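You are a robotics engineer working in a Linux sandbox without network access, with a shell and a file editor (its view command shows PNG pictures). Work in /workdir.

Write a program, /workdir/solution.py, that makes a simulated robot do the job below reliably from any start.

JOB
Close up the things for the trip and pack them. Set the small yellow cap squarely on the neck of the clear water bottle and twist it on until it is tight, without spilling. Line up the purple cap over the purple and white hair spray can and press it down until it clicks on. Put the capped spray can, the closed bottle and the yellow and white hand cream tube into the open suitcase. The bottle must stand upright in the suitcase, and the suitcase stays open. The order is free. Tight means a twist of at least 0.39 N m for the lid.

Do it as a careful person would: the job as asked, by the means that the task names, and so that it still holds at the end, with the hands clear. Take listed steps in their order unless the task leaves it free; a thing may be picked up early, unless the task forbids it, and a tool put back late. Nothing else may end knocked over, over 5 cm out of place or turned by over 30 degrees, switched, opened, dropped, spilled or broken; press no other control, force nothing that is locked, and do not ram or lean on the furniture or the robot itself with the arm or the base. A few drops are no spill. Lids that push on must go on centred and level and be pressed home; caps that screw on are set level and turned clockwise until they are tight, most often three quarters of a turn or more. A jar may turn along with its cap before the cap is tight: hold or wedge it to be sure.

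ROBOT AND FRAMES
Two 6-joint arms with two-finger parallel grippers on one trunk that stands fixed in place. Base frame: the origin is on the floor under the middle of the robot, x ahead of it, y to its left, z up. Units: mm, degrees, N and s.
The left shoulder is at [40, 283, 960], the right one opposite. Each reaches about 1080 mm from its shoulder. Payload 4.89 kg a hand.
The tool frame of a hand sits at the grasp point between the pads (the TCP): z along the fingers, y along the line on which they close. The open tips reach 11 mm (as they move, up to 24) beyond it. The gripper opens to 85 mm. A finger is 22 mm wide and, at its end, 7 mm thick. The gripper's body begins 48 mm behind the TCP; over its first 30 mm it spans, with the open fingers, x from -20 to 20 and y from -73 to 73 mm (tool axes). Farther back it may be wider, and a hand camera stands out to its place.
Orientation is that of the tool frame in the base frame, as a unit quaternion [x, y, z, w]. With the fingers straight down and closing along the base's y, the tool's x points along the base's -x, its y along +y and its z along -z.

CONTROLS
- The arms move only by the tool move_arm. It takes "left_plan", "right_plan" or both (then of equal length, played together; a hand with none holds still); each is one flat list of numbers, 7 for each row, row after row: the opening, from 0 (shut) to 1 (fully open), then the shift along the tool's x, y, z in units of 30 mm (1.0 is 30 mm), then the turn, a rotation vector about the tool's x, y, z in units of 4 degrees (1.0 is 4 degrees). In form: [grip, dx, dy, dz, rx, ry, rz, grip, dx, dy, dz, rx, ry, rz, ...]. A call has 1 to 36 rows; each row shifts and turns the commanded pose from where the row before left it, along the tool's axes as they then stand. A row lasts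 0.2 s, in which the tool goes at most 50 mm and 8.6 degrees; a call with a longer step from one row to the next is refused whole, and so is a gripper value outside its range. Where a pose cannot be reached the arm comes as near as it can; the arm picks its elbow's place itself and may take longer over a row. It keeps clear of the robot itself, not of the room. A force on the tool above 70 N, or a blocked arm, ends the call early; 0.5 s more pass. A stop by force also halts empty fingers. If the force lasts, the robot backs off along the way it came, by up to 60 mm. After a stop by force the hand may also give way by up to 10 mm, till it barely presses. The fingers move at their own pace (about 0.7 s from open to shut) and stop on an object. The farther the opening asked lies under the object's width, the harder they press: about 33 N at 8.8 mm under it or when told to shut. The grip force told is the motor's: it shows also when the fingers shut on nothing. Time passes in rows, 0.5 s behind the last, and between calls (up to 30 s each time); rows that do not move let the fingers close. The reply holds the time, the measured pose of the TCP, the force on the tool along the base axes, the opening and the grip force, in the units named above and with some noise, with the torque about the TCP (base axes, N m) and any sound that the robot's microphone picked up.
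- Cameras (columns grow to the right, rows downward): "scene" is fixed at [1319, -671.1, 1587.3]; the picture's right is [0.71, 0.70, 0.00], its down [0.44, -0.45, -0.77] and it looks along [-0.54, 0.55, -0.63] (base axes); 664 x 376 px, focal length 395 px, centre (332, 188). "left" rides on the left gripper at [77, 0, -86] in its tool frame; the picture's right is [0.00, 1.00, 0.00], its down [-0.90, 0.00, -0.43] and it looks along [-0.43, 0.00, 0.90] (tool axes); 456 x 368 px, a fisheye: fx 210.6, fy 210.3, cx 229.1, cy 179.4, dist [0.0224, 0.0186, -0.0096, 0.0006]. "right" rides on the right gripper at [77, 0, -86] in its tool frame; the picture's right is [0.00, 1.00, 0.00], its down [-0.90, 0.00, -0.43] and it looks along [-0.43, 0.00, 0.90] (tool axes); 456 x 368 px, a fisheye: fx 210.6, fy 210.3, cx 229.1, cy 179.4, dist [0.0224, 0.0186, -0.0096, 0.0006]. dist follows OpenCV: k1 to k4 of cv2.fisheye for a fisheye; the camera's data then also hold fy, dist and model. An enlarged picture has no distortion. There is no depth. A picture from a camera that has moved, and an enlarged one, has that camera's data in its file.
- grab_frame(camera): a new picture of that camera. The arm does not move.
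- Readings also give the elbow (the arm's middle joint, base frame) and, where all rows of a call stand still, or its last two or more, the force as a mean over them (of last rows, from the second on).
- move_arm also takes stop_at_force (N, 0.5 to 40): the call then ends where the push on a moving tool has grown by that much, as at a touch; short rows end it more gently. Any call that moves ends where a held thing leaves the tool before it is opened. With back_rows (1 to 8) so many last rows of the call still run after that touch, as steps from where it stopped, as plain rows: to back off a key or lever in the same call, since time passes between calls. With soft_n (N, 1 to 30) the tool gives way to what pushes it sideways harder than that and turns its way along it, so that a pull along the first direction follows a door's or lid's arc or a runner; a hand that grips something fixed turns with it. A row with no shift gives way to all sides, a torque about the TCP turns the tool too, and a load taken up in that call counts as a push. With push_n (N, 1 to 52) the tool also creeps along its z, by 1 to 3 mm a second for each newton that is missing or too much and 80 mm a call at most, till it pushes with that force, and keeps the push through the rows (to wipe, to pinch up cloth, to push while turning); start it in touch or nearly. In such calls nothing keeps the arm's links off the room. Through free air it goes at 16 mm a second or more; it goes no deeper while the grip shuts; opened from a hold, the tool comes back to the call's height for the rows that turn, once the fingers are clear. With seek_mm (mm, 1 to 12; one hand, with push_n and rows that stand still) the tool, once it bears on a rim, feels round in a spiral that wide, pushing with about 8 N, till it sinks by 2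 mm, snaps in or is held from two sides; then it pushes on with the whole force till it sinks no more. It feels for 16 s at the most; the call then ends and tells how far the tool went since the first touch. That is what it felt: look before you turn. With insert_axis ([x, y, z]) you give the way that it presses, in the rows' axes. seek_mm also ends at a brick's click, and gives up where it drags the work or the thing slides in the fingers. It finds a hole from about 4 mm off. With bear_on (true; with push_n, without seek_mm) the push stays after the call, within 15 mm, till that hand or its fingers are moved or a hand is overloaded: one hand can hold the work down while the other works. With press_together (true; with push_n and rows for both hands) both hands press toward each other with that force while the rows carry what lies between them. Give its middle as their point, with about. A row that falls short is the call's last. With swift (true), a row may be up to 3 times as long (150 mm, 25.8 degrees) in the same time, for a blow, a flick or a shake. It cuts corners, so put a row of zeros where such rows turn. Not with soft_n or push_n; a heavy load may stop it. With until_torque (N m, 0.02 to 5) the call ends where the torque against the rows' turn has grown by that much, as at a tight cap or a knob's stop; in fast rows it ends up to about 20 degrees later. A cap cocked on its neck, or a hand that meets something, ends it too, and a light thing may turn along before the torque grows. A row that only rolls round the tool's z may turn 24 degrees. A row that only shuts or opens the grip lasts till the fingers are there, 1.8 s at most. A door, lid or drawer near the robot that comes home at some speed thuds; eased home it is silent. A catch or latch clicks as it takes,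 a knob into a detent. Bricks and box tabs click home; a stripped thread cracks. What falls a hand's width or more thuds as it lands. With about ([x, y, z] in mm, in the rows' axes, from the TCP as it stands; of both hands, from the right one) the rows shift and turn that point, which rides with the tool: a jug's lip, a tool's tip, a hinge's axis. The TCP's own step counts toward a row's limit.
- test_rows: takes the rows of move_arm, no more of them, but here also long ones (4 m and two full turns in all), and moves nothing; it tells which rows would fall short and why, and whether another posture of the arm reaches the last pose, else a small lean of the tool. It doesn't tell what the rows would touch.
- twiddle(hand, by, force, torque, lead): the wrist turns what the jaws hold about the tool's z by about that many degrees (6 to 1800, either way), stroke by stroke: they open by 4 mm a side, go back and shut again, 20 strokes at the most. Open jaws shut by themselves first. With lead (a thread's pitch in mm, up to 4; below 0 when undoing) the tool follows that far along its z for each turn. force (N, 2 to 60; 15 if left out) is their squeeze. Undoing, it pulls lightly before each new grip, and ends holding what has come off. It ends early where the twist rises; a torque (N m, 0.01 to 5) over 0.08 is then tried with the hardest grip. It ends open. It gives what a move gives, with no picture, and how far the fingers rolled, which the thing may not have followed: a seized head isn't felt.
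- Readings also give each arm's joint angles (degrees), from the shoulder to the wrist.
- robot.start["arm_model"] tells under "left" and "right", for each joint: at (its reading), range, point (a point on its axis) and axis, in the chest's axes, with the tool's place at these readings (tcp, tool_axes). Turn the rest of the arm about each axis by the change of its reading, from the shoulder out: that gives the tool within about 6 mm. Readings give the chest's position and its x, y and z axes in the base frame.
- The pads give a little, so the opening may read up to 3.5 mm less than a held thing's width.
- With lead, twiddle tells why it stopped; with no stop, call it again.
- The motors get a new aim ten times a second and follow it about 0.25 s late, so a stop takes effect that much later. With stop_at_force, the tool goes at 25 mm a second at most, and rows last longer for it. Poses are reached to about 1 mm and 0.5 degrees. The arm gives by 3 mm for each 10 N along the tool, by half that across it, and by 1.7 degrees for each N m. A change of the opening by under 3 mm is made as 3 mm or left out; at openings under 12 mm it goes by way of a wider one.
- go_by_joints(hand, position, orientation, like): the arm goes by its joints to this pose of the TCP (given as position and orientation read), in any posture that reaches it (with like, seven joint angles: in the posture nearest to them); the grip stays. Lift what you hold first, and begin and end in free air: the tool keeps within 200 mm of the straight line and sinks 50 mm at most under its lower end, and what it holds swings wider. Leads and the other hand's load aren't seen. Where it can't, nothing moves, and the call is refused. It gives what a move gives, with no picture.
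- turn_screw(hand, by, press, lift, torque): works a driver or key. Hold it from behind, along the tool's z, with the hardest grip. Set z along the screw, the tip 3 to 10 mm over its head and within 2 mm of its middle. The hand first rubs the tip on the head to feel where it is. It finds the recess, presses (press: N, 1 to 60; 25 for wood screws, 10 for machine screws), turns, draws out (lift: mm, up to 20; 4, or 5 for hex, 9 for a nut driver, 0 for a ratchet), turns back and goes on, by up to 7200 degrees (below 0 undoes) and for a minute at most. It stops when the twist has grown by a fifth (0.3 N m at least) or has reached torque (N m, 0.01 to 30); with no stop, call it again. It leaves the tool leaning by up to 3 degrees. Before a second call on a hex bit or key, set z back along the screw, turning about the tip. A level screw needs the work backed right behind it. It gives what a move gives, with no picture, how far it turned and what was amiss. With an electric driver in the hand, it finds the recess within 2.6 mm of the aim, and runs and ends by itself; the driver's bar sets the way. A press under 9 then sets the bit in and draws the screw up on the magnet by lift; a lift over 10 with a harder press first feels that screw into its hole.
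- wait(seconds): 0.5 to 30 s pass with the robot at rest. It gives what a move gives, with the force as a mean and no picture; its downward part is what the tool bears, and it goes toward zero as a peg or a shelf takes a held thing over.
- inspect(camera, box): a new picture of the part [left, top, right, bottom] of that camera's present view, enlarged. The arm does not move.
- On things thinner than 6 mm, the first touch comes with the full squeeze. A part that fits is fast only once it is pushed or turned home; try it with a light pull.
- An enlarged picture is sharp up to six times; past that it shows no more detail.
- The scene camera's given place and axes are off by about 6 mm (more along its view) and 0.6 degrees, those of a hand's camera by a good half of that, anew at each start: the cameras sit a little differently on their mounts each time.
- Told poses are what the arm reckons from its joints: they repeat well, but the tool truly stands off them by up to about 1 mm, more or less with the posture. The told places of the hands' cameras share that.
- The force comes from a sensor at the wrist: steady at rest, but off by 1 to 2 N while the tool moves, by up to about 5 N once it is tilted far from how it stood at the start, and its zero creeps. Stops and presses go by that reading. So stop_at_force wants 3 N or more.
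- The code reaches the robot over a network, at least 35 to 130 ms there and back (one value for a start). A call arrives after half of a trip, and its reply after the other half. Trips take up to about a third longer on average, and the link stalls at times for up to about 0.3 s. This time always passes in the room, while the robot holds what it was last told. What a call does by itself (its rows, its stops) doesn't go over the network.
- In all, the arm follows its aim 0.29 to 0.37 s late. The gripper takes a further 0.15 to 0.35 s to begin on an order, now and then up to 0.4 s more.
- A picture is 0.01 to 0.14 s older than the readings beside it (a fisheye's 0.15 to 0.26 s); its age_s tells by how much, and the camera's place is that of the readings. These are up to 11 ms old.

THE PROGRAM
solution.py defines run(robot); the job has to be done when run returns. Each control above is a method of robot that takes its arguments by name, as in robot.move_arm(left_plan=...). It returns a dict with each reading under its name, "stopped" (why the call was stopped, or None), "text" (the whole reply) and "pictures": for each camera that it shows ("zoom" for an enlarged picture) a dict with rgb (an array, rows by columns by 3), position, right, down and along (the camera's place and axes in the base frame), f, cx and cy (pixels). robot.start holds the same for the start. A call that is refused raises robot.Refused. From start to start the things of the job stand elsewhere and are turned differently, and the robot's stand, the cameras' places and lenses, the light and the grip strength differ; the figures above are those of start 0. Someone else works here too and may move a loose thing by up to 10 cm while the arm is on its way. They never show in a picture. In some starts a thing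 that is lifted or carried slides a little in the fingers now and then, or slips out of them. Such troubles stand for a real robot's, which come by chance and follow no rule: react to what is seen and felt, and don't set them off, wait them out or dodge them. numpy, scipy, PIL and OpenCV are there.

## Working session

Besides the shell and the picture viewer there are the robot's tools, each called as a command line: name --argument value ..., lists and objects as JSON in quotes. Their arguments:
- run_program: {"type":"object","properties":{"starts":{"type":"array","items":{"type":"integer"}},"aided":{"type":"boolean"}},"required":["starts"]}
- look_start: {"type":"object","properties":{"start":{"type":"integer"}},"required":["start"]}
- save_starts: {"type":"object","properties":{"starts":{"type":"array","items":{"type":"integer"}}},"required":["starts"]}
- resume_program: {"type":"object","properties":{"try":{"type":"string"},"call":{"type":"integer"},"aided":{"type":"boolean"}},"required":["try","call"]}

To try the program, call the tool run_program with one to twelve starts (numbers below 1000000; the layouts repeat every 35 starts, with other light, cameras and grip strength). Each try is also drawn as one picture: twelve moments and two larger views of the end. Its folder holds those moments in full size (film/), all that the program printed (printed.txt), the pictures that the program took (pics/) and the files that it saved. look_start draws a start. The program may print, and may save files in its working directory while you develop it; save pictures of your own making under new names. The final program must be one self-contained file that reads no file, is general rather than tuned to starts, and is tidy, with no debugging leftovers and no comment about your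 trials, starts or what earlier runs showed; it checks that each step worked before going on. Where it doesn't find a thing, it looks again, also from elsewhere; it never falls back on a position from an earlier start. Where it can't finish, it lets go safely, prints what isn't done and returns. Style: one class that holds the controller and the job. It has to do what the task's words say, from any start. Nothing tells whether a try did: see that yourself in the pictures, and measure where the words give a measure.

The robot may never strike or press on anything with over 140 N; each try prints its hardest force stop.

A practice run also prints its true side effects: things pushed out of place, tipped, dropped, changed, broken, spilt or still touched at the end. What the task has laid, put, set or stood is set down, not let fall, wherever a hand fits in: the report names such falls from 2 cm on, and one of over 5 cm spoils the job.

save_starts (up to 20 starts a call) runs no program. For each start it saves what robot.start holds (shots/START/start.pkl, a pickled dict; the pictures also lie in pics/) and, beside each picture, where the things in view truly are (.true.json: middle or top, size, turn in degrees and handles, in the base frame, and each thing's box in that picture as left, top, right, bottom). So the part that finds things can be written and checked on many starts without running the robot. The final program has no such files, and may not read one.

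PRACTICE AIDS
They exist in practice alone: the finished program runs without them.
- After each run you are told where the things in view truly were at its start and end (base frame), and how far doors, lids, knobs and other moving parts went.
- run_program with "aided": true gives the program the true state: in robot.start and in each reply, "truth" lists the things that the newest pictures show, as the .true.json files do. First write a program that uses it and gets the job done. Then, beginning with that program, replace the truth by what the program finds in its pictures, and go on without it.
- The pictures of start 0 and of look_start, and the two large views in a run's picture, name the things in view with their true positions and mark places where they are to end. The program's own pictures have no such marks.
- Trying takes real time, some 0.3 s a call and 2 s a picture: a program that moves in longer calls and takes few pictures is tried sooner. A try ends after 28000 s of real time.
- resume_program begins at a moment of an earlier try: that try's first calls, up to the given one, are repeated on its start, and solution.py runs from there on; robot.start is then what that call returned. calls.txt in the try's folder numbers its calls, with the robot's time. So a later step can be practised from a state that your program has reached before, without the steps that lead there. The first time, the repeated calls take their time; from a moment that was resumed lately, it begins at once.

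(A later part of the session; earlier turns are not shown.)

```bash
cd /workdir; cat src/c_vision*
```

```text
    # ------------------------------------------------------------------ taking pictures

    def measure_camera(self, hand):
        """The hand camera's lens, with its place and axes in the tool frame."""
        picture = self.robot.start["pictures"][hand]
        position, rotation = self.measured(hand)
        axes = np.array([picture[name] for name in ("right", "down", "along")])
        return Record(lens=picture, position=rotation.inv().apply(picture["position"] - position),
                      axes=rotation.inv().apply(axes), shift=np.zeros(3))

    def project(self, view, points):
        """Pixel places (column, row) of points in a view."""
        x, y, z = np.moveaxis((points - view.position) @ view.axes.T, -1, 0)
        lens = view.lens
        if lens.get("model") == "fisheye":
            aside = np.hypot(x, y) + 1e-9
            angle = np.arctan2(aside, z)
            scale = angle * np.polyval([*lens["dist"][::-1], 1.0], angle ** 2) / aside
        else:
            scale = 1.0 / np.maximum(z, 1.0)
        return np.stack([lens["cx"] + lens["f"] * x * scale, lens["cy"] + lens.get("fy", lens["f"]) * y * scale], -1)

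    def snap(self, hand, points=None):
        """A list with this hand's view, whole or enlarged round the points; empty if it is washed out."""
        camera = self.cameras[hand]
        position, rotation = self.measured(hand)
        if points is None:
            picture = self.robot.grab_frame(camera=hand)["pictures"][hand]
        else:
            pixels = self.project(camera, rotation.inv().apply(points - position))
            size = np.array(camera.lens["rgb"].shape[1::-1])
            low = np.clip(pixels.min(0), (30, 0), size - (70, 40))
            high = np.clip(pixels.max(0), low + 40, size - (30, 0))
            picture = self.robot.inspect(camera=hand, box=[int(edge) for edge in (*low, *high)])["pictures"]["zoom"]
        if np.median(picture["rgb"].min(-1)) > 235:
            return []
        view = self.as_view(picture)
        view.hand, view.rotation = hand, rotation
        view.position += rotation.apply(camera.shift)
        view.fingers = self.hand_balls(self.gape(hand))[:12]
        view.fingers[:, :3] = position + rotation.apply(view.fingers[:, :3])
        return [view]

    def as_view(self, picture):
        """A picture with its pixels as hue, saturation and lightness, and as tones for finding edges."""
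        rgb = cv2.GaussianBlur(picture["rgb"].astype(np.float32), (0, 0), 0.6) + 6
        red, blue = np.log(rgb[..., 0] / rgb[..., 1]), np.log(rgb[..., 2] / rgb[..., 1])
        light = rgb.max(-1)
        return Record(lens=picture, position=np.array(picture["position"], float), maps={},
                      axes=np.array([picture[name] for name in ("right", "down", "along")]),
                      hue=np.degrees(np.arctan2(blue, red)), saturation=np.hypot(red, blue),
                      light=light / np.percentile(light, 85), tones=np.dstack([red, blue, 0.5 * np.log(light)]))

    def surroundings(self, thing, spare, low=0.0):
        """Points that enclose the thing from this height up, with so much to spare."""
        ends = thing.foot + np.outer([low, self.length(thing)], thing.axis)
        return (ends[:, None] + (self.radius(thing) + spare) * np.r_[np.eye(3), -np.eye(3)]).reshape(-1, 3)

    def look_round(self, high=False):
        """Views of the whole table from both hands, at rest or raised over its middle."""
        views = []
        for hand in sorted(SIDE, key=lambda hand: self.pose[hand][2]):
            self.rest(hand)
        for hand in SIDE:
            self.go_to(hand, self.lookout(hand) if high else self.rest_pose(hand))
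            for span in ((-480, 60), (0, 520)):
                views += self.snap(hand, grid((570, 950), span, (TABLE, TABLE + 130)))
            views += self.snap(hand)
            self.rest(hand)
        return views

    def look_down_on(self, point):
        """Views of a point and what lies round it, from as steeply above as each hand can come."""
        views = []
        for hand in SIDE:
            ways = grid(self.facing(hand, point) + np.arange(-100, 101, 25), (0, 15, 30, 45, 60))
            poses = backed_off(np.column_stack([np.tile(point, (len(ways), 1)), ways]), 330)
            poses = poses[self.clearance(hand, poses, self.gape(hand)) > 25]
            if len(poses):
                self.travel(hand, poses[poses[:, 4].argmin()])
                views += self.snap(hand, point + 170 * level(np.arange(0, 360, 45))) + self.snap(hand)
                self.rest(hand)
        return views

    # ------------------------------------------------------------------ matching looks to pictures

    def colour_map(self, view, colours, blur):
        """How much each pixel has one of these colours (with none, its tones), blurred by so many pixels."""
        if not colours and (colours, blur) not in view.maps:
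            view.maps[colours, blur] = cv2.GaussianBlur(view.tones, (0, 0), blur)
        if (colours, blur) not in view.maps:
            total = np.zeros_like(view.hue)
            for colour in colours.split():
                hue, tolerance, least, most = COLOURS[colour]
                total += (ramp(tolerance - np.abs(wrap(view.hue - hue)), 12)
                          * ramp(view.saturation - least, 0.5 * abs(least)) * ramp(most - view.saturation, 0.5 * most)
                          * ramp(view.light - (0.5 if colour == "white" else 0.15), 0.15))
            view.maps[colours, blur] = cv2.GaussianBlur(np.minimum(total, 1), (0, 0), blur)
        return view.maps[colours, blur]

    def blur(self, view, points, grain):
        """The blur in pixels, out of a few steps, that goes with a grain in mm at these rows of points."""
        distance = np.linalg.norm(points[:, 0].mean(0) - view.position)
        return 1.3 ** round(np.log(max(0.6 * grain * view.lens["f"] / distance, 0.5)) / np.log(1.3))

    def sample(self, view, colours, pixels, blur):
        return cv2.remap(self.colour_map(view, colours, blur), pixels, None, cv2.INTER_LINEAR)

    def colours_at(self, view, colours, points, grain):
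        """How much the view has these colours at rows of points, seen with a blur of grain mm."""
        return self.sample(view, colours, np.float32(self.project(view, points)), self.blur(view, points, grain))

    def parts(self, look):
        """The parts of a look, with the centres and half sizes of their cross-sections."""
        if look in FIXTURES:
            rods = [(colours, np.insert(ends, 1, 0, 1), radius) for colours, *ends, radius in FIXTURES[look]]
            return [Record(colours=colours, weight=1, need=0.15, halves=np.full((2, 3), radius),
                           centres=ends + 0.7 * radius * unit(ends - ends[::-1])) for colours, ends, radius in rods]
        return [Record(colours=colours, weight=weight, need=need, centres=np.outer([cut[0] for cut in cuts], UP),
                       halves=np.array([[*cut[1:], 0] for cut in cuts]))
                for colours, weight, need, *cuts in LOOKS[look]]

    def outline(self, centres, halves, eyes, count):
        """Points round a part's outline as each eye sees it, and their normals."""
        axis, radius = unit(centres[-1] - centres[0]), halves[:, :2].mean()
        heights = (centres - centres[0]) @ axis
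        corners = np.cumsum([0, 2.5 * radius, heights[-1], 2.5 * radius, heights[-1]])
        steps = (np.arange(count) + 0.5) / count * corners[-1]
        height = np.interp(steps, corners, [0, 0, heights[-1], heights[-1], 0])
        side = np.interp(steps, corners, [-1, 1, 1, -1, -1])
        half = np.column_stack([np.interp(height, heights, sizes) for sizes in halves.T])

        way = (eyes - centres[0])[:, None]
        above = way @ axis - height
        ahead = way - (way @ axis)[..., None] * axis
        distance = np.linalg.norm(ahead, axis=-1)
        graze = np.arccos(np.minimum(radius / distance, 1))
        angle = np.where((above > 0) == (height > 0), np.pi - side * (np.pi - graze), side * graze)[..., None]
        outward = np.cos(angle) * unit(ahead) + np.sin(angle) * np.cross(axis, unit(ahead))
        lean = (np.abs(side) < 1) * np.sign(above) * (radius - distance * np.cos(angle[..., 0]))
        normals = unit(np.abs(above)[..., None] * outward + lean[..., None] * axis)
        return centres[0] + np.outer(height, axis) + half * unit(half * outward), normals

    def frames(self, places, lying=None):
        """Origins and axes for places (x, y, yaw, scale); lying is a fallen thing's half length and radius."""
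        origins = np.column_stack([places[:, :2], np.full(len(places), TABLE)])
        if self.case:
            origins[:, 2] += CASE.floor * self.over_case(origins)
        ahead, aside = level(places[:, 2]), level(places[:, 2] + 90.0)
        axes = [ahead, aside, np.broadcast_to(UP, ahead.shape)]
        if lying:
            origins, axes = origins - lying[0] * ahead + lying[1] * UP, np.roll(axes, -1, 0)
        return origins[:, None], np.stack(axes, 1)

    def blot_out(self, views, name):
        """Note for each view which pixels show neither the fingers nor a known thing other than this."""
        known = [self.balls(thing.name, thing.foot, thing.axis) + (0, 0, 0, 3) for thing in self.obstacles(name)]
        known += [np.linspace((*start, radius), (*end, radius), 6) for start, end, radius in self.rods]
        for view in views:
            balls = np.concatenate([view.fingers, *known])
            way = balls[:, :3] - view.position
            sizes = balls[:, 3] * view.lens["f"] / np.linalg.norm(way, axis=1)
            ahead = unit(way) @ view.axes[2] > 0.3
            view.clear = np.ones_like(view.hue)
            for pixel, size in zip(self.project(view, balls[ahead, :3]), sizes[ahead]):
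                cv2.circle(view.clear, (round(pixel[0]), round(pixel[1])), round(size), 0, -1)

    def in_the_open(self, view, points, pixels):
        """Which points lie in the clear part of the view, and not behind the suitcase's wall."""
        clear = cv2.remap(view.clear, pixels, None, cv2.INTER_NEAREST)
        if not self.case:
            return clear
        way = view.position - points
        share = np.clip((TABLE + CASE.rim - points[..., 2:]) / np.maximum(way[..., 2:], 1), 0, 1)
        return clear * (~self.over_case(points, -4) | self.over_case(points + share * way))

    def match(self, views, look, lying, grain, count, places, edges=0.4, strict="all"):
        """For each place, how much more each part's colours show inside its outline than just outside.

        edges is the weight given to any sharp change across the outline, whatever the colours.  The
        score fades if a part lacks its colours; strict tells which parts count so: "all", "seen" or none.
        """
        origins, axes = self.frames(places, lying)
        parts = [part for part in self.parts(look) if part.weight or strict == "all"]
        sums = np.zeros((4, len(parts), len(places)))
        for view, (index, part) in product(views, enumerate(parts)):
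            middle = part.centres.mean(0)
            pixels = self.project(view, origins[:, 0] + middle @ axes)
            shown = np.flatnonzero(((pixels > 0) & (pixels < view.hue.shape[::-1])).all(1))
            if not len(shown):
                continue
            origin, frame = origins[shown], axes[shown]
            eyes = ((view.position - origin) @ frame.transpose(0, 2, 1))[:, 0]
            points, normals = self.outline(part.centres, part.halves, eyes, count)
            points = (points - middle) * places[shown, 3:, None]
            rings = [points - 0.6 * grain * normals, points + 0.6 * grain * normals, points * (0.5, 0.5, 0.75)]
            spots = origin + (middle + np.concatenate(rings, 1)) @ frame
            pixels = np.float32(self.project(view, spots))
            weights = self.in_the_open(view, spots, pixels).reshape(len(shown), 3, count) / count
            blur = self.blur(view, spots, grain)
            inside, outside, core = np.split(self.sample(view, part.colours, pixels, blur), 3, 1)
            found = (1 - edges) * (inside - outside)
            if edges:
                inside, outside = np.split(self.sample(view, "", pixels[:, :2 * count], blur), 2, 1)
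                step = np.linalg.norm(inside - outside, axis=-1)
                found += edges * step / (step + 0.2)
            on_outline = weights[:, :2].min(1)
            for row, values in enumerate((on_outline * found, on_outline, weights[:, 2] * core, weights[:, 2])):
                sums[row, index, shown] += values.sum(1)
        enough, needs = 0.7 * len(views) ** 0.75, np.array([[part.need] for part in parts])
        if strict == "seen":
            sums[2] += needs * np.maximum(enough - sums[3], 0)
        contrast, present = sums[::2] / np.maximum(sums[1::2], enough)
        wanting = np.minimum((present + 1e-6) / (needs + 1e-6), 1).min(0) if strict else 1
        return wanting * np.average(contrast, 0, [part.weight for part in parts])

    def case_patches(self, spacing):
        """Patches of the suitcase that have a colour or must lack it: (colours, weight, points, normal)."""
        def patch(origin, first, second, firsts, seconds):
            spots = grid(firsts, seconds)
            return origin + spots[:, :1] * first + spots[:, 1:] * second

        def span(half, middle=0.0):
            return middle + np.linspace(-half, half, 2 + int(2 * half / spacing))

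        x, y = np.eye(3)[:2]
        (deep, wide), rim, long = CASE.outer, CASE.rim, CASE.lid_length / 2
        outward, _, upward = self.lid_axes()
        lid = CASE.hinge * x + rim * UP + long * upward
        patches = []
        for middle, along, half, normal in ((rim * UP, x, deep, UP), (lid, upward, long, -outward)):
            for weight, margin in ((1, -18), (-1, 6)):
                edge = np.r_[patch(middle, along, y, span(half + margin), (-wide - margin, wide + margin)),
                             patch(middle, along, y, (-half - margin, half + margin), span(wide + margin))]
                patches.append(("mauve", weight, edge, normal))
            patches.append(("mauve", 0.5, patch(middle, along, y, span(half / 2), span(wide / 2)), normal))
        for weight, sideways in ((1, (0,)), (-1, (-30, 30))):
            straps = [side * CASE.strap + way for side in (-1, 1) for way in sideways]
            patches.append(("brown", weight, patch(lid + CASE.lid_depth * outward, upward, y, span(long - 20), straps),
                            outward))
        for normal, along, far, half in ((-x, y, deep, wide), (y, x, wide, deep), (-y, x, wide, deep)):
            middle = far * normal + rim / 2 * UP
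            for weight, inset in ((0.7, 0), (-0.7, 28)):
                trim = np.r_[patch(middle, along, UP, span(half - 40), [rim / 2 - 6 - inset]),
                             patch(middle, along, UP, (12 + inset - half, half - 12 - inset), (-30, 0, 30))]
                patches.append(("brown", weight, trim, normal))
        return patches

    def match_case(self, views, grain, places):
        """For each place of the suitcase, how well its lining, straps and trim show."""
        origins, axes = self.frames(places)
        total = np.zeros(len(places))
        for view in views:
            eye = ((view.position - origins) @ axes.transpose(0, 2, 1))[:, 0]
            for colours, weight, points, normal in self.case_patches(9 * grain):
                facing = unit(eye - points.mean(0)) @ normal
                shown = np.flatnonzero(facing > 0.1)
                if len(shown):
                    found = self.colours_at(view, colours, origins[shown] + np.float32(points) @ axes[shown], grain)
                    total[shown] += weight * np.minimum(2 * facing[shown], 1) * found.mean(1)
        return total / len(views)

    def climb(self, score, seeds, step, rounds):
        """The place near one of the seeds with the best score, and that score."""
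        offsets = np.unique(grid(*[(-1, 0, 1)] * len(step)) * step, axis=0)
        for _ in range(rounds):
            trials = seeds[:, None] + offsets
            scores = score(trials.reshape(-1, len(step))).reshape(len(seeds), -1)
            order = np.argsort(-scores.max(1))[:(2 * len(seeds) + 2) // 3]
            seeds, offsets = trials[order, scores.argmax(1)[order]], 0.65 * offsets
        return seeds[0], scores.max()

    def peaks(self, score, places, count):
        """The best places, no two of them alike."""
        scores = np.concatenate([score(chunk) for chunk in np.array_split(places, 1 + len(places) // 4000)])
        chosen = []
        while len(chosen) < count and np.isfinite(scores.max()):
            chosen.append(places[scores.argmax()])
            apart = places - chosen[-1]
            scores[(np.hypot(apart[:, 0], apart[:, 1]) < 30) & (np.abs(wrap(apart[:, 2])) < 25)] = -np.inf
        return np.array(chosen)

    def locate(self, views, look, spots, grain, lying=None, known=None, scaling=0.0):
        """The place near one of the spots where a look fits best, and how well; a known place is favoured."""
        self.blot_out(views, look.split()[-1])
        match = partial(self.match, views, look, lying)
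        yaws = np.arange(0, 360, 30) if lying or look in FIXTURES else (0, 60, 120) if look == "tube" else (0,)
        step = np.array([0.8 * grain, 0.8 * grain, 15 * (len(yaws) > 1), scaling])
        places = np.column_stack([np.repeat(spots[:, :2], len(yaws), 0), grid(range(len(spots)), yaws, [1])[:, 1:]])
        seeds = self.peaks(partial(match, grain, 16, edges=0), places, 6)
        place, score = max((self.climb(partial(match, grain / 2, 40), seed[None], step, 5) for seed in seeds),
                           key=lambda fit: fit[1])
        if known is not None:
            nearby, nearby_score = self.climb(partial(match, grain / 2, 40, strict="seen"), known[None], step, 5)
            if 1.1 * nearby_score >= score:
                place, score = nearby, nearby_score
        pixel = max(np.linalg.norm(view.position - (*place[:2], TABLE)) / view.lens["f"] for view in views)
        fine = partial(match, np.clip(pixel, 0.8, 3), 100, edges=0.6, strict=None)
        place = self.climb(fine, place[None], step / 4, 7)[0]
        for view in views:
            view.maps.clear()
        return place, score

    # ------------------------------------------------------------------ finding things

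    def around(self, point, span, spacing):
        steps = np.arange(-span, span + 1, spacing)
        return point * (1, 1, 0) + grid(steps, steps, [TABLE])

    def whole_table(self, spacing):
        return grid(np.arange(480.0, 1280, spacing), np.arange(-760.0, 700, spacing), [TABLE])

    def within_reach(self, spots):
        return (spots[:, 0] < 1000) & (np.abs(spots[:, 1]) < 560)

    def look_of(self, name):
        return ("closed " if name in self.covered else "") + name

    def find(self, views, thing, spots, grain, upright):
        """The thing as it fits the views best on one of the spots, with the score of that fit."""
        lying = None if upright else (self.length(thing) / 2, SHAPES[thing.name][0][2])
        spots = spots[self.gap_to_room(spots + 12 * UP, thing.name) > self.radius(thing) - 12]
        known = None
        if thing.foot is not None and self.upright(thing) == upright:
            known = np.array([*self.middle(thing)[:2], thing.yaw, 1.0])
        place, score = self.locate(views, self.look_of(thing.name), spots, grain, lying, known)
        origins, axes = self.frames(place[None], lying)
        return Record(name=thing.name, foot=origins[0, 0], axis=axes[0, 2], yaw=place[2], score=score)

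    def find_any_way(self, views, thing, spots, grain):
        """The thing standing or fallen, whichever fits better."""
        standing = self.find(views, thing, spots, grain, True)
        fallen = self.find(views, thing, spots[::2], 1.3 * grain, False)
        return fallen if fallen.score > 1.1 * standing.score else standing

    def track(self, views, thing):
        """Tells whether the thing is still about where it was, and if so corrects its place."""
        if views:
            found = self.find(views, thing, self.around(self.middle(thing), 108, 12), 8, self.upright(thing))
            if found.score < FAINT or np.linalg.norm(found.foot - thing.foot) > MOVED:
                return False
            vars(thing).update(vars(found))
        return True

    def sight(self, hand, thing, earlier=()):
        """Check from close by that a thing is in its place, and refine that with the earlier views.

        An alarm is not heeded where the looks from elsewhere have twice shown it to be false.
        """
        views = self.snap(hand, self.surroundings(thing, 22))
        if self.track(views, thing):
            if views and earlier:
                self.track(views + earlier, thing)
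            return views
        self.alarms.append((thing.name, thing.foot))
        if sum(name == thing.name and np.linalg.norm(foot - thing.foot) < 10 for name, foot in self.alarms) < 3:
            raise RuntimeError(f"the {thing.name} is not where it was")
        return []

    def sight_top(self, hand, body):
        """Where the neck of the bottle or the can is, seen past the cap in the hand."""
        views = self.snap(hand, self.surroundings(body, 8, self.length(body) - 25))
        if not views:
            return body.foot
        place, score = self.locate(views, "top of " + body.name, self.around(body.foot, 12, 3), 2.5)
        if score < PLAIN:
            raise RuntimeError(f"the top of the {body.name} is not where it was")
        return np.array([*place[:2], body.foot[2]])

    def calibrate(self, hand, cover):
        """Find how far the camera sits off its told place, from two opposite looks down on a cap."""
        poses = self.plan_opposite_looks(hand, cover)
        if poses is None:
            return False
        height = TABLE + self.parts(cover.name)[0].centres.mean(0)[2]
        turns, seen = [], []
        for pose in poses:
            self.go_to(hand, pose)
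            views = self.snap(hand, self.surroundings(cover, 22))
            if not views:
                return False
            place, score = self.locate(views, cover.name, self.around(cover.foot, 28, 4), 3, scaling=0.04)
            if score < PLAIN:
                return False
            eye = views[0].position
            seen.append(eye + ((*place[:2], height) - eye) / place[3] - height * UP)
            turns.append(np.column_stack([-views[0].rotation.as_matrix(), np.eye(3)[:, :2]]))
        solved = np.linalg.lstsq(np.concatenate(turns), np.concatenate(seen), rcond=None)[0]
        if np.linalg.norm(solved[:2]) > 12 or np.linalg.norm(solved[3:] - cover.foot[:2]) > MOVED:
            return False
        self.cameras[hand].shift += solved[:3]
        cover.foot = np.array([*solved[3:], TABLE])
        return True

    def find_case(self, views):
        if self.case:
            place = np.array([*self.case.centre[:2], self.case.yaw])
        else:
            wide = [view for view in views if "model" in view.lens]
            places = grid(np.arange(750.0, 1300, 25), np.arange(-550.0, 551, 25), np.arange(-180.0, 180, 10))
            seeds = self.peaks(partial(self.match_case, wide, 18), places, 30)
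            place, _ = self.climb(partial(self.match_case, wide, 10), seeds, (14, 14, 4), 6)
        place, score = self.climb(partial(self.match_case, views, 5), place[None], (6, 6, 1.5), 7)
        if score < FAINT:
            raise RuntimeError("cannot see the suitcase")
        self.case = Record(centre=np.array([*place[:2], TABLE]), yaw=place[2])

    def note_surroundings(self, views):
        """Note what else stands about, and where the table is bare."""
        spots = self.whole_table(28)
        spots = spots[~self.over_case(spots, 30)]
        self.rods = []
        for name, rods in FIXTURES.items():
            place, score = self.locate(views, name, spots[self.gap_to_room(spots + 30 * UP) > 30], 14)
            origins, axes = self.frames(place[None])
            if score >= FAINT:
                self.rods += [(*(origins[0] + np.insert(ends, 1, 0, 1) @ axes[0]), radius) for _, *ends, radius in rods]
        spots = spots[self.within_reach(spots)]
        rings = spots[:, None] + np.r_[[[0, 0, 0]], 55 * level(np.arange(0, 360, 45))]
        wood = np.percentile([self.colours_at(view, "wood", rings, 14) for view in views], 80, axis=0)
        self.bare_table = spots[wood.min(1) > 0.5]

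    def survey(self):
        """Find everything, the most telling things first, then calibrate both cameras."""
        views = self.look_round() + self.look_round(high=True)
        self.find_case(views)
        spots = self.whole_table(14)
        for thing in self.missing():
            if thing.name == "can":
                self.note_surroundings(views)
            found = self.find(views, thing, spots[self.within_reach(spots)], 9, True)
            if found.score >= PLAIN:
                self.things[thing.name] = found
        self.seek(views, self.missing())
        for hand, names in (("left", ("cap", "lid")), ("right", ("lid", "cap"))):
            any(self.calibrate(hand, self.things[name]) for name in names if name in self.things)
            self.rest(hand)
        for view in views:
            view.position += view.rotation.apply(self.cameras[view.hand].shift)
        self.find_case(views)
        for thing in self.things.values():
            self.track(views, thing)

    def missing(self):
        used = [COVERS[name] for name in self.covered]
        return [Record(name=name, foot=None) for name in SHAPES if name not in self.things and name not in used]

    def hunt(self, views, thing):
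        """Seek a thing all over the table, with further looks from elsewhere; each guess is checked from close by."""
        spots = self.whole_table(14)
        places = [] if thing.foot is None else [self.middle(thing)]
        for place in [None, *places, self.case.centre, (700, -250, TABLE), (700, 250, TABLE)]:
            if place is not None:
                views = self.look_down_on(np.array(place)) or views
            guess = self.find_any_way(views, thing, spots, 9)
            if guess.score >= 0.7 * FAINT:
                close = self.look_down_on(self.middle(guess)) or views
                found = self.find_any_way(close, thing, self.around(self.middle(guess), 64, 8), 6)
                agreed = np.linalg.norm(found.foot - guess.foot) < 15 and guess.score >= FAINT
                if found.score >= (FAINT if agreed else PLAIN):
                    return found
                spots = spots[np.linalg.norm((spots - self.middle(guess))[:, :2], axis=1) > 40]
        return None

    def seek(self, views, lost):
        """Find lost things again.  One that went into the suitcase and shows nowhere else is still there."""
        for thing in lost:
            self.things.pop(thing.name, None)
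        for thing in lost:
            found = self.hunt(views, thing)
            if found or thing.foot is not None and self.over_case(thing.foot):
                self.things[thing.name] = found or thing
            if not found:
                print(f"cannot see the {thing.name}")

    def review(self):
        """Make sure where the things are, but for those that were already seen safe in the suitcase."""
        views = self.look_round()
        lost = [thing for name, thing in self.things.items() if name not in self.stowed and not self.track(
            self.look_down_on(self.middle(thing)) if self.packed(name) else views, thing)]
        lost += self.missing()
        if lost:
            self.seek(views + self.look_round(high=True), lost)
        self.stowed = {name for name in self.things if self.packed(name)}
```

```bash
cd /workdir; cat src/d_skills*
```

```text
    # ------------------------------------------------------------------ choosing grasps

    def grasps(self, thing):
        if self.upright(thing):
            ways = GRASPS[self.look_of(thing.name)]
        else:
            ways = LYING_GRASPS[thing.name]
        return [Record(name=thing.name, height=height, depth=depth, width=width, tilt=tilt,
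                       opening=min(OPEN, max(width + 30, 56)))
                for height, depth, width, tilts in ways for tilt in tilts]

    def as_load(self, grasp):
        """The held thing as balls in the tool frame."""
        lean = np.radians(grasp.tilt)
        axis = np.array([-np.sin(lean), 0, -np.cos(lean)])
        foot = (0, 0, grasp.depth) - grasp.height * axis
        return Record(name=grasp.name, grasp=grasp, balls=self.balls(grasp.name, foot, axis))

    def grasp_poses(self, hand, grasp, feet, headings, axis=UP):
        """Poses that hold a thing with its foot at these places, one for each foot and heading."""
        feet, headings = np.atleast_2d(feet), np.atleast_1d(headings).astype(float)
        pinch = np.repeat(feet + grasp.height * axis, len(headings), axis=0)
        headings = self.unwound(hand, pinch, np.tile(headings, len(feet)))
        pitch = np.degrees(np.arctan2(level(headings) @ axis, axis[2]))
        poses = np.column_stack([pinch, headings, wrap(grasp.tilt - pitch)])
        return backed_off(poses, grasp.depth)

    def pick_headings(self, thing):
        if not self.upright(thing):
            return bearing(thing.axis) + np.array([0.0, 180.0])
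        if thing.name == "tube":
            return thing.yaw + np.array([0.0, 180.0, -14.0, 14.0, 166.0, 194.0])
        return np.arange(-180.0, 180.0, 12.0)

    def ranked(self, hand, poses, gaps, least, liking=0.0):
        """The poses with enough room, the roomiest and least twisted first; setbacks shake that order."""
        merit = np.minimum(gaps, 35) - 0.04 * np.abs(poses[:, 3] - self.facing(hand, poses)) + liking
        order = np.argsort(-merit - self.random.uniform(0, 3 * min(self.setbacks, 4), len(merit)))
        return poses[order[gaps[order] >= least]]

    def pick_poses(self, hand, thing, grasp, least, other=None):
        poses = self.grasp_poses(hand, grasp, thing.foot, self.pick_headings(thing), thing.axis)
        gaps = [self.clearance(hand, backed_off(poses, back), grasp.opening, None, thing.name, other)
                for back in (0, BACK_OFF / 2, BACK_OFF)]
        gaps.append(self.clearance(hand, shifted(poses, 30 * UP), grasp.width, None, thing.name, other))
        askew = np.abs(wrap(2 * (poses[:, 3] - thing.yaw))) / 6 if thing.name == "tube" else 0.0
        gaps = np.where(np.abs(poses[:, 4]) <= 75, np.min(gaps, 0), -1)
        return self.ranked(hand, poses, gaps, least, -askew)

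    def place_poses(self, hand, grasp, spots, least, rise=30.0):
        poses = self.grasp_poses(hand, grasp, spots, np.arange(-180.0, 180.0, 12.0))
        for height in (0, rise):
            poses = poses[self.posture(hand, shifted(poses, height * UP), grasp.width)[1] >= least]
        if not len(poses):
            return poses
        load, let_go = self.as_load(grasp), Record(name=grasp.name, balls=np.zeros((0, 4)))
        gaps = np.full(len(poses), np.inf)
        for height, back, held in ((0, 0, load), (0, BACK_OFF, let_go), (0, BACK_OFF / 2, let_go),
                                   (rise / 2, 0, load), (rise, 0, load)):
            gaps = np.minimum(gaps, self.clearance(hand, shifted(backed_off(poses, back), height * UP),
                                                   grasp.opening, held))
            poses, gaps = poses[gaps >= least], gaps[gaps >= least]
            if not len(poses):
                return poses
        berth = self.case.centre[1] + BERTHS.get(grasp.name, 0)
        return self.ranked(hand, poses, gaps, least, -0.1 * np.abs(poses[:, 1] - berth))

    def foot_at(self, grasp, pose):
        """Where the foot of a thing held upright in this way is."""
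        return backed_off(pose, -grasp.depth)[:3] - grasp.height * UP

    def case_spots(self, thing):
        half = CASE.inner - self.radius(thing) - 26
        spots = grid(np.linspace(-half[0], half[0], 9), np.linspace(-half[1], half[1], 11), [CASE.floor])
        return self.case.centre + spots @ self.case_axes()

    def table_spots(self, thing):
        """Bare places on the table with room for the thing, the nearest first."""
        gaps = np.min([self.gap_to_room(self.bare_table + height * UP, thing.name) for height in (10, 90)], 0)
        spots = self.bare_table[gaps > self.radius(thing) + 35]
        return spots[np.argsort(np.linalg.norm(spots - thing.foot, axis=1))]

    def supposing(self, thing, foot, yaw, test):
        """What test answers with the thing standing there."""
        self.things[thing.name] = Record(name=thing.name, foot=foot, axis=UP, yaw=yaw)
        try:
            return test(self.things[thing.name])
        finally:
            self.things[thing.name] = thing

    def joined(self, hand, grasp, picks, places):
        """A plan from one of the best pick poses to one of the best place poses, or None."""
        for pick, place in zip(list(picks[:1]) * 2 + list(picks[1:3]), places[::max(1, len(places) // 12)]):
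            way = self.route(hand, shifted(pick, 30 * UP), shifted(place, 30 * UP), grasp.width, self.as_load(grasp))
            if way is not None:
                return Record(hand=hand, grasp=grasp, pick=pick, place=place, way=way)
        return None

    def plan_packing(self, thing):
        """One hand's way to take the thing into the suitcase, or None."""
        for least in (24, 16, self.margin):
            for grasp in self.grasps(thing):
                for hand in ("right", "left"):
                    key = (thing.name, hand, grasp.height, grasp.tilt, least)
                    if key in self.berths and not len(self.berths[key]):
                        continue
                    picks = self.pick_poses(hand, thing, grasp, least)
                    if len(picks) and key not in self.berths:
                        self.berths[key] = self.place_poses(hand, grasp, self.case_spots(thing), least, CASE.rim + 30)
                    plan = len(picks) and self.joined(hand, grasp, picks, self.berths[key])
                    if plan:
                        return plan
        return None

    def plan_shift(self, thing, wanted):
        """A way to stand the thing on a place of the table that wanted accepts, or None."""
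        sliding = thing.name == "bottle" and thing.name not in self.covered and self.upright(thing)
        spots = self.table_spots(thing)
        verdicts = {}
        for least in (20, self.margin):
            ways = [(hand, grasp, self.pick_poses(hand, thing, grasp, least))
                    for grasp in self.grasps(thing) for hand in SIDE]
            ways = [way for way in ways if len(way[2])][:5]
            for index, spot in enumerate(spots):
                for hand, grasp, picks in ways:
                    if verdicts.get((index, 0)) is False and thing.name != "tube":
                        break
                    for place in self.place_poses(hand, grasp, spot, least)[:4]:
                        key = (index, round(place[3]) % 180 if thing.name == "tube" else 0)
                        if key not in verdicts:
                            verdicts[key] = bool(self.supposing(thing, spot, place[3], wanted))
                        if not verdicts[key]:
                            continue
                        plan = (self.slid if sliding else self.joined)(hand, grasp, picks, [place])
                        if plan:
                            return plan
        return None

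    def slid(self, hand, grasp, picks, places):
        """Like joined, but straight and just over the table, so that the open bottle cannot fall."""
        for pick in picks[:6]:
            poses = shifted(self.between(pick, places[0]), 4 * UP)
            gaps = self.clearance(hand, poses, grasp.width, self.as_load(grasp))
            if gaps.min() >= min(self.margin, gaps[0] - 1):
                return Record(hand=hand, grasp=grasp, pick=pick, place=places[0], sliding=True)
        return None

    # ------------------------------------------------------------------ taking and setting down

    def close_in(self, hand, thing, grasp, pose):
        """Bring the open jaws round the thing, looking at it once more on the way."""
        self.set_jaws(hand, grasp.opening)
        yaw, near = thing.yaw, backed_off(pose)
        high = shifted(near, max(TABLE + self.length(thing) + 130 - near[2], 60) * UP)
        high[4] -= np.clip(high[4] - 20, 0, 25)
        views = []
        if self.clearance(hand, self.between(high, near), grasp.opening).min() >= self.margin:
            self.travel(hand, high)
            views = self.sight(hand, thing)
        self.travel(hand, near)
        self.sight(hand, thing, views)
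        heading = pose[3] + wrap(2 * (thing.yaw - yaw)) / 2
        pose = self.grasp_poses(hand, grasp, thing.foot, heading, thing.axis)[0]
        if self.clearance(hand, self.between(backed_off(pose), pose), grasp.opening, None, thing.name).min() < 3:
            raise RuntimeError(f"no room to take the {thing.name}")
        self.move(hand, [backed_off(pose, BACK_OFF - 10), pose], pace=16)

    def clasp(self, hand, grasp):
        width = self.set_jaws(hand, 0)
        if not max(grasp.width - 9, 1.5) < width < grasp.width + 9:
            raise RuntimeError(f"the jaws missed the {grasp.name}")
        self.load[hand] = self.as_load(grasp)
        self.load[hand].origin = self.pose[hand]

    def holds(self, hand):
        return self.reading[hand + "_gripper_width"] > max(self.load[hand].grasp.width - 14, 1.0)

    def check_hold(self, hand):
        if not self.holds(hand):
            raise RuntimeError(f"the {self.load[hand].grasp.name} slipped out")

    def let_go(self, hand):
        """Open the jaws and draw them off the thing."""
        grasp, self.load[hand] = self.load[hand].grasp, None
        self.set_jaws(hand, grasp.opening)
        self.move(hand, backed_off(self.pose[hand]), pace=18)

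    def carry_out(self, plan):
        hand, grasp, thing = plan.hand, plan.grasp, self.things[plan.grasp.name]
        self.close_in(hand, thing, grasp, plan.pick)
        self.clasp(hand, grasp)
        rise = 4 if hasattr(plan, "sliding") else 30
        self.move(hand, shifted(self.pose[hand], rise * UP), pace=8)
        self.check_hold(hand)
        if hasattr(plan, "sliding"):
            self.move(hand, shifted(plan.place, rise * UP), pace=10)
        else:
            self.travel(hand, shifted(plan.place, rise * UP), plan.way)
        self.check_hold(hand)
        if not self.lower(hand, rise + 15).stopped:
            raise RuntimeError(f"found nothing to stand the {thing.name} on")
        thing.foot, thing.axis, thing.yaw = self.foot_at(grasp, plan.place), UP, plan.place[3]
        self.let_go(hand)

    # ------------------------------------------------------------------ putting caps on

    def plan_opposite_looks(self, hand, cover):
        """Two poses over a cap, half a turn apart with a free sweep between them, or None."""
        for rise, first in product((BACK_OFF, 130, 180, 240), (90, 60, 120, 30, 150, 0)):
            pose = self.grasp_poses(hand, self.grasps(cover)[0], cover.foot + rise * UP,
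                                    self.facing(hand, cover.foot) + first)[0]
            poses = self.between(pose, pose - (0, 0, 0, 180, 0))
            if self.clearance(hand, poses, self.gape(hand)).min() >= self.margin + 10:
                return poses[[0, -1]]
        return None

    def plan_fetch(self, hand, cover):
        """How to take a cap from straight above, or None."""
        if not self.upright(cover):
            return None
        grasp = self.grasps(cover)[0]
        poses = self.pick_poses(hand, cover, grasp, self.margin + 2)
        return Record(hand=hand, grasp=grasp, pose=poses[0]) if len(poses) else None

    def fetch(self, cover, plan):
        """Take a cap centred in the jaws; tells how far its lower edge lies under the TCP."""
        hand, grasp = plan.hand, plan.grasp
        self.close_in(hand, cover, grasp, plan.pose)
        self.settle(hand, self.pose[hand])
        self.clasp(hand, grasp)
        overhang = self.measured(hand)[0][2] - cover.foot[2]
        self.move(hand, shifted(self.pose[hand], 45 * UP), pace=12)
        self.check_hold(hand)
        return overhang

    def plan_approach(self, hand, body, cover, seat, top, other=None, sweep=0.0):
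        """How to come down on the body with the cap in hand, after a look past the cap; or None.

        seat and top are the heights of the cap's edge when home and of the body's highest part;
        sweep is the turn about the tool that must be free once the cap is down.
        """
        grasp = self.grasps(Record(name=cover, axis=UP))[0]
        load = self.as_load(grasp)
        turns = [sweep / 2] if sweep else [0, 30, -30, 60, -60, 90, -90, 130, -130]
        for pose in self.grasp_poses(hand, grasp, body.foot + seat * UP, self.facing(hand, body.foot) + np.array(turns)):
            look = shifted(pose, (top - seat + 45) * UP + 28 * level(pose[3]))
            last = pose - (0, 0, 0, sweep, 0)
            poses = np.r_[self.between(look, pose), self.between(pose, last), backed_off(np.array([pose, last]))]
            if self.clearance(hand, poses, grasp.opening, load, body.name, other).min() >= self.margin + 2:
                return Record(hand=hand, look=look, sweep=sweep)
        return None

    def line_up(self, body, plan, height):
        """Bring the held cap exactly over the body, with the TCP at this height."""
        self.travel(plan.hand, plan.look)
        self.check_hold(plan.hand)
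        body.foot = self.sight_top(plan.hand, body)
        self.move(plan.hand, [*body.foot[:2], height + 15, *plan.look[3:]], pace=15)
        self.settle(plan.hand, np.array([*body.foot[:2], height, *plan.look[3:]]))
        self.check_hold(plan.hand)

    def plan_screwing(self, bottle):
        """A hold for the left hand that leaves the right one room to turn the lid, or None."""
        if not self.upright(bottle):
            return None
        for sweep in (320, 200):
            if not self.plan_approach("right", bottle, "lid", LID_ON_THREAD, NECK_TOP, None, sweep):
                continue
            for grasp in self.grasps(bottle):
                for pose in self.pick_poses("left", bottle, grasp, self.margin + 4)[:4]:
                    approach = self.plan_approach("right", bottle, "lid", LID_ON_THREAD, NECK_TOP,
                                                  (pose, grasp.width), sweep)
                    if approach:
                        return Record(grasp=grasp, hold=pose, approach=approach)
        return None

    def twist(self):
        """The twist with which the right hand turns clockwise."""
        return self.reading["right_ft_torque"][2]

    def regrip(self, heading):
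        """Let go of the lid, turn back to this heading and take it anew."""
        pose = self.pose["right"].copy()
        pose[3:] = heading, 0.0
        self.set_jaws("right", 46)
        self.settle("right", pose)
        if self.set_jaws("right", 0) < 26:
            raise RuntimeError("lost the lid on the bottle")

    def screw_down(self, sweep):
        """Turn the lid clockwise, stroke by stroke, until it is tight; tells the twist reached."""
        zero, turned, first = self.twist(), 0.0, self.pose["right"][3]
        for _ in range(7):
            rows = [[0, 0, 0, 0, 0, 8]] * int(min(sweep - 32, 288) // 8)
            stopped = self.send("right", rows, push_n=10, until_torque=0.25).stopped
            if stopped and "torque" not in stopped:
                raise RuntimeError(f"the right arm stopped: {stopped}")
            stroke = first - self.pose["right"][3]
            if stopped and turned + stroke < 120:   # the lid is cocked: turn it back to let it settle
                self.move("right", [*self.pose["right"][:3], first + 15, 0])
                continue
            turned += stroke
            twists = [0.0]
            while stopped and max(twists) < TIGHT + 0.1 and len(twists) < 9:
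                self.send("right", [[0, 0, 0, 0, 0, 2.5], [0] * 6, [0] * 6])
                twists.append(self.twist() - zero)
            if max(twists) >= TIGHT:
                return max(twists)
            self.regrip(first)
        raise RuntimeError("the lid does not get tight")

    def seat_lid(self, overhang):
        """Lower the lid on the neck, and feel for the thread if it lands on the rim."""
        def above_thread():
            return self.pose["right"][2] - overhang - TABLE - LID_ON_THREAD

        self.lower("right", 20, force=5)
        for _ in range(2):
            if above_thread() > 2.5:
                self.send("right", [[0] * 6] * 2, push_n=10, seek_mm=5)
        if abs(above_thread()) > 2.5:
            raise RuntimeError("the lid does not sit on the neck")

    def leave_on(self, hand, body):
        """Note that the cap in this hand now belongs to the body."""
        del self.things[self.load[hand].name]
        self.load[hand].origin = None
        self.covered.add(body.name)

    def close_bottle(self, plan, fetch):
        bottle = self.things["bottle"]
        overhang = self.fetch(self.things["lid"], fetch)
        self.travel("right", shifted(plan.approach.look, 40 * UP))
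        self.close_in("left", bottle, plan.grasp, plan.hold)
        self.clasp("left", plan.grasp)
        self.load["left"] = Record(name=None, grasp=plan.grasp, balls=np.zeros((0, 4)), origin=None)
        self.line_up(bottle, plan.approach, TABLE + NECK_TOP + overhang + 6)
        self.seat_lid(overhang)
        self.leave_on("right", bottle)
        print(f"the lid is tight with a twist of {self.screw_down(plan.approach.sweep):.2f} N m")
        self.closed.add("bottle")
        self.let_go("right")
        self.rest("right")
        self.let_go("left")

    def plan_capping(self, hand, can):
        return self.upright(can) and self.plan_approach(hand, can, "cap", CAP_SEATED, BUTTON_TOP)

    def cap_can(self, approach, fetch):
        can, hand = self.things["can"], fetch.hand
        overhang = self.fetch(self.things["cap"], fetch)
        self.line_up(can, approach, TABLE + BUTTON_TOP + overhang + 5)
        heard = self.lower(hand, BUTTON_TOP - CAP_SEATED + 12, force=5, pace=3).text
        if self.pose[hand][2] - overhang - TABLE > CAP_SEATED + 7:
            raise RuntimeError("the cap does not go over the can")
        self.leave_on(hand, can)
        self.let_go(hand)
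        if "snap" in heard:
            self.closed.add("can")
        else:
            self.press_home(approach)

    def press_home(self, approach):
        """Press on the cap with the finger tips, ever harder, until it clicks on."""
        can, hand = self.things["can"], approach.hand
        self.travel(hand, approach.look)
        self.sight(hand, can)
        self.set_jaws(hand, 14)
        over = np.array([*can.foot[:2], TABLE + self.length(can) + tip_reach(14) + 10, *approach.look[3:]])
        self.move(hand, [shifted(over, 25 * UP), over], pace=16)
        heard = self.lower(hand, 16).text
        for force in (20, 32, 48):
            if "snap" not in heard:
                heard += self.send(hand, [[0] * 6] * 6, push_n=force).text
        if "snap" in heard:
            self.closed.add("can")
        self.move(hand, shifted(self.pose[hand], 50 * UP), pace=18)
        if "can" not in self.closed:
            raise RuntimeError("the cap did not click")

    # ------------------------------------------------------------------ the job

    def packed(self, name):
        thing = self.things.get(name)
        return thing and self.over_case(self.middle(thing)) and (name != "bottle" or self.upright(thing))

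    def open_steps(self):
        """What can be done next: its wording, how it is done, and the planner for each thing it needs."""
        steps = [Record(wording=f"pack the {name}", action=self.carry_out, needs={name: self.plan_packing})
                 for name in ("bottle", "can", "tube")
                 if (name == "tube" or name in self.closed) and not self.packed(name)]
        for hand in SIDE:
            needs = {"can": partial(self.plan_capping, hand)}
            if "can" not in self.covered:
                steps.append(Record(wording="put the cap on the can", action=self.cap_can,
                                    needs={**needs, "cap": partial(self.plan_fetch, hand)}))
            elif "can" not in self.closed:
                steps.append(Record(wording="press the cap home", action=self.press_home, needs=needs))
        if "bottle" not in self.covered:
            steps.append(Record(wording="screw the lid on the bottle", action=self.close_bottle,
                                needs={"bottle": self.plan_screwing, "lid": partial(self.plan_fetch, "right")}))
        return [step for step in steps if all(name in self.things for name in step.needs)]

    def choose(self, steps):
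        """The first step that can be begun, else a move that makes one possible: (wording, action)."""
        self.berths = {}
        for step in steps:
            plans = {name: planner(self.things[name]) for name, planner in step.needs.items()}
            step.unmet = [name for name, plan in plans.items() if not plan]
            if not step.unmet:
                return step.wording, partial(step.action, *plans.values())
        steps = sorted(steps, key=lambda step: len(step.unmet))
        for step in steps:
            for name in step.unmet:
                kept = [other for other in step.needs if other not in step.unmet]
                plan = self.plan_shift(self.things[name], lambda _: all(
                    step.needs[needed](self.things[needed]) for needed in [name] + kept))
                if plan:
                    return f"move the {name} to a better place", partial(self.carry_out, plan)
        for step in steps:
            stuck = self.things[step.unmet[0]]
            for thing in self.neighbours(stuck):
                plan = self.plan_shift(thing, lambda there: np.linalg.norm(there.foot - stuck.foot) > 200)
                if plan:
                    return f"move the {thing.name} out of the way", partial(self.carry_out, plan)
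        self.margin = max(self.margin - 3, 4)
        raise RuntimeError("found no way to go on")

    def neighbours(self, thing):
        """The other things of the job that stand close to this one, the nearest first."""
        apart = {name: np.linalg.norm(other.foot - thing.foot) for name, other in self.things.items()
                 if name != thing.name and not self.packed(name)}
        return [self.things[name] for name in sorted(apart, key=apart.get) if apart[name] < 190]

    def recover(self):
        """Put back what the hands still hold, and bring them to rest."""
        for hand in ("right", "left"):
            for action in (self.put_back, self.draw_off, self.rest):
                try:
                    action(hand)
                except (RuntimeError, self.robot.Refused) as trouble:
                    print(f"trouble in clearing the {hand} hand: {trouble}")

    def put_back(self, hand):
        load = self.load[hand]
        if load and load.origin is not None and self.holds(hand):
            try:
                self.move(hand, shifted(self.pose[hand], 25 * UP), pace=8)
                self.travel(hand, shifted(load.origin, 25 * UP))
            finally:
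                if self.holds(hand):
                    self.lower(hand, self.pose[hand][2] - TABLE)

    def draw_off(self, hand):
        load = self.load[hand]
        if load and load.origin is not None and not self.holds(hand):
            self.stowed.clear()
            self.things[load.name].foot = np.array([*self.pose[hand][:2], TABLE])
        if load:
            self.let_go(hand)
        elif self.clearance(hand, self.pose[hand], OPEN)[0] < self.margin:
            self.set_jaws(hand, max(self.opening[hand], 60))
            self.move(hand, backed_off(self.pose[hand], 50), pace=18)

    def run(self):
        failures = Counter()
        for _ in range(32):
            wording = "look over the table"
            try:
                (self.review if self.things else self.survey)()
                steps = [step for step in self.open_steps() if failures[step.wording] < 5]
                if not steps:
                    break
                wording = "plan the next step"
                wording, action = self.choose(sorted(steps, key=lambda step: failures[step.wording]))
                print("next:", wording)
                action()
            except (RuntimeError, self.robot.Refused) as trouble:
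                print(f"could not {wording}: {trouble}")
                self.recover()
                failures[wording] += 1
                self.setbacks += 1
                if max(failures["look over the table"], failures["plan the next step"]) > 3:
                    break
        self.recover()
        undone = [f"close the {name}" for name in ("bottle", "can") if name not in self.closed]
        undone += [f"pack the {name}" for name in ("bottle", "can", "tube") if not self.packed(name)]
        print("not done: " + ", ".join(undone) if undone else "the job is done")


def run(robot):
    Packer(robot).run()
```

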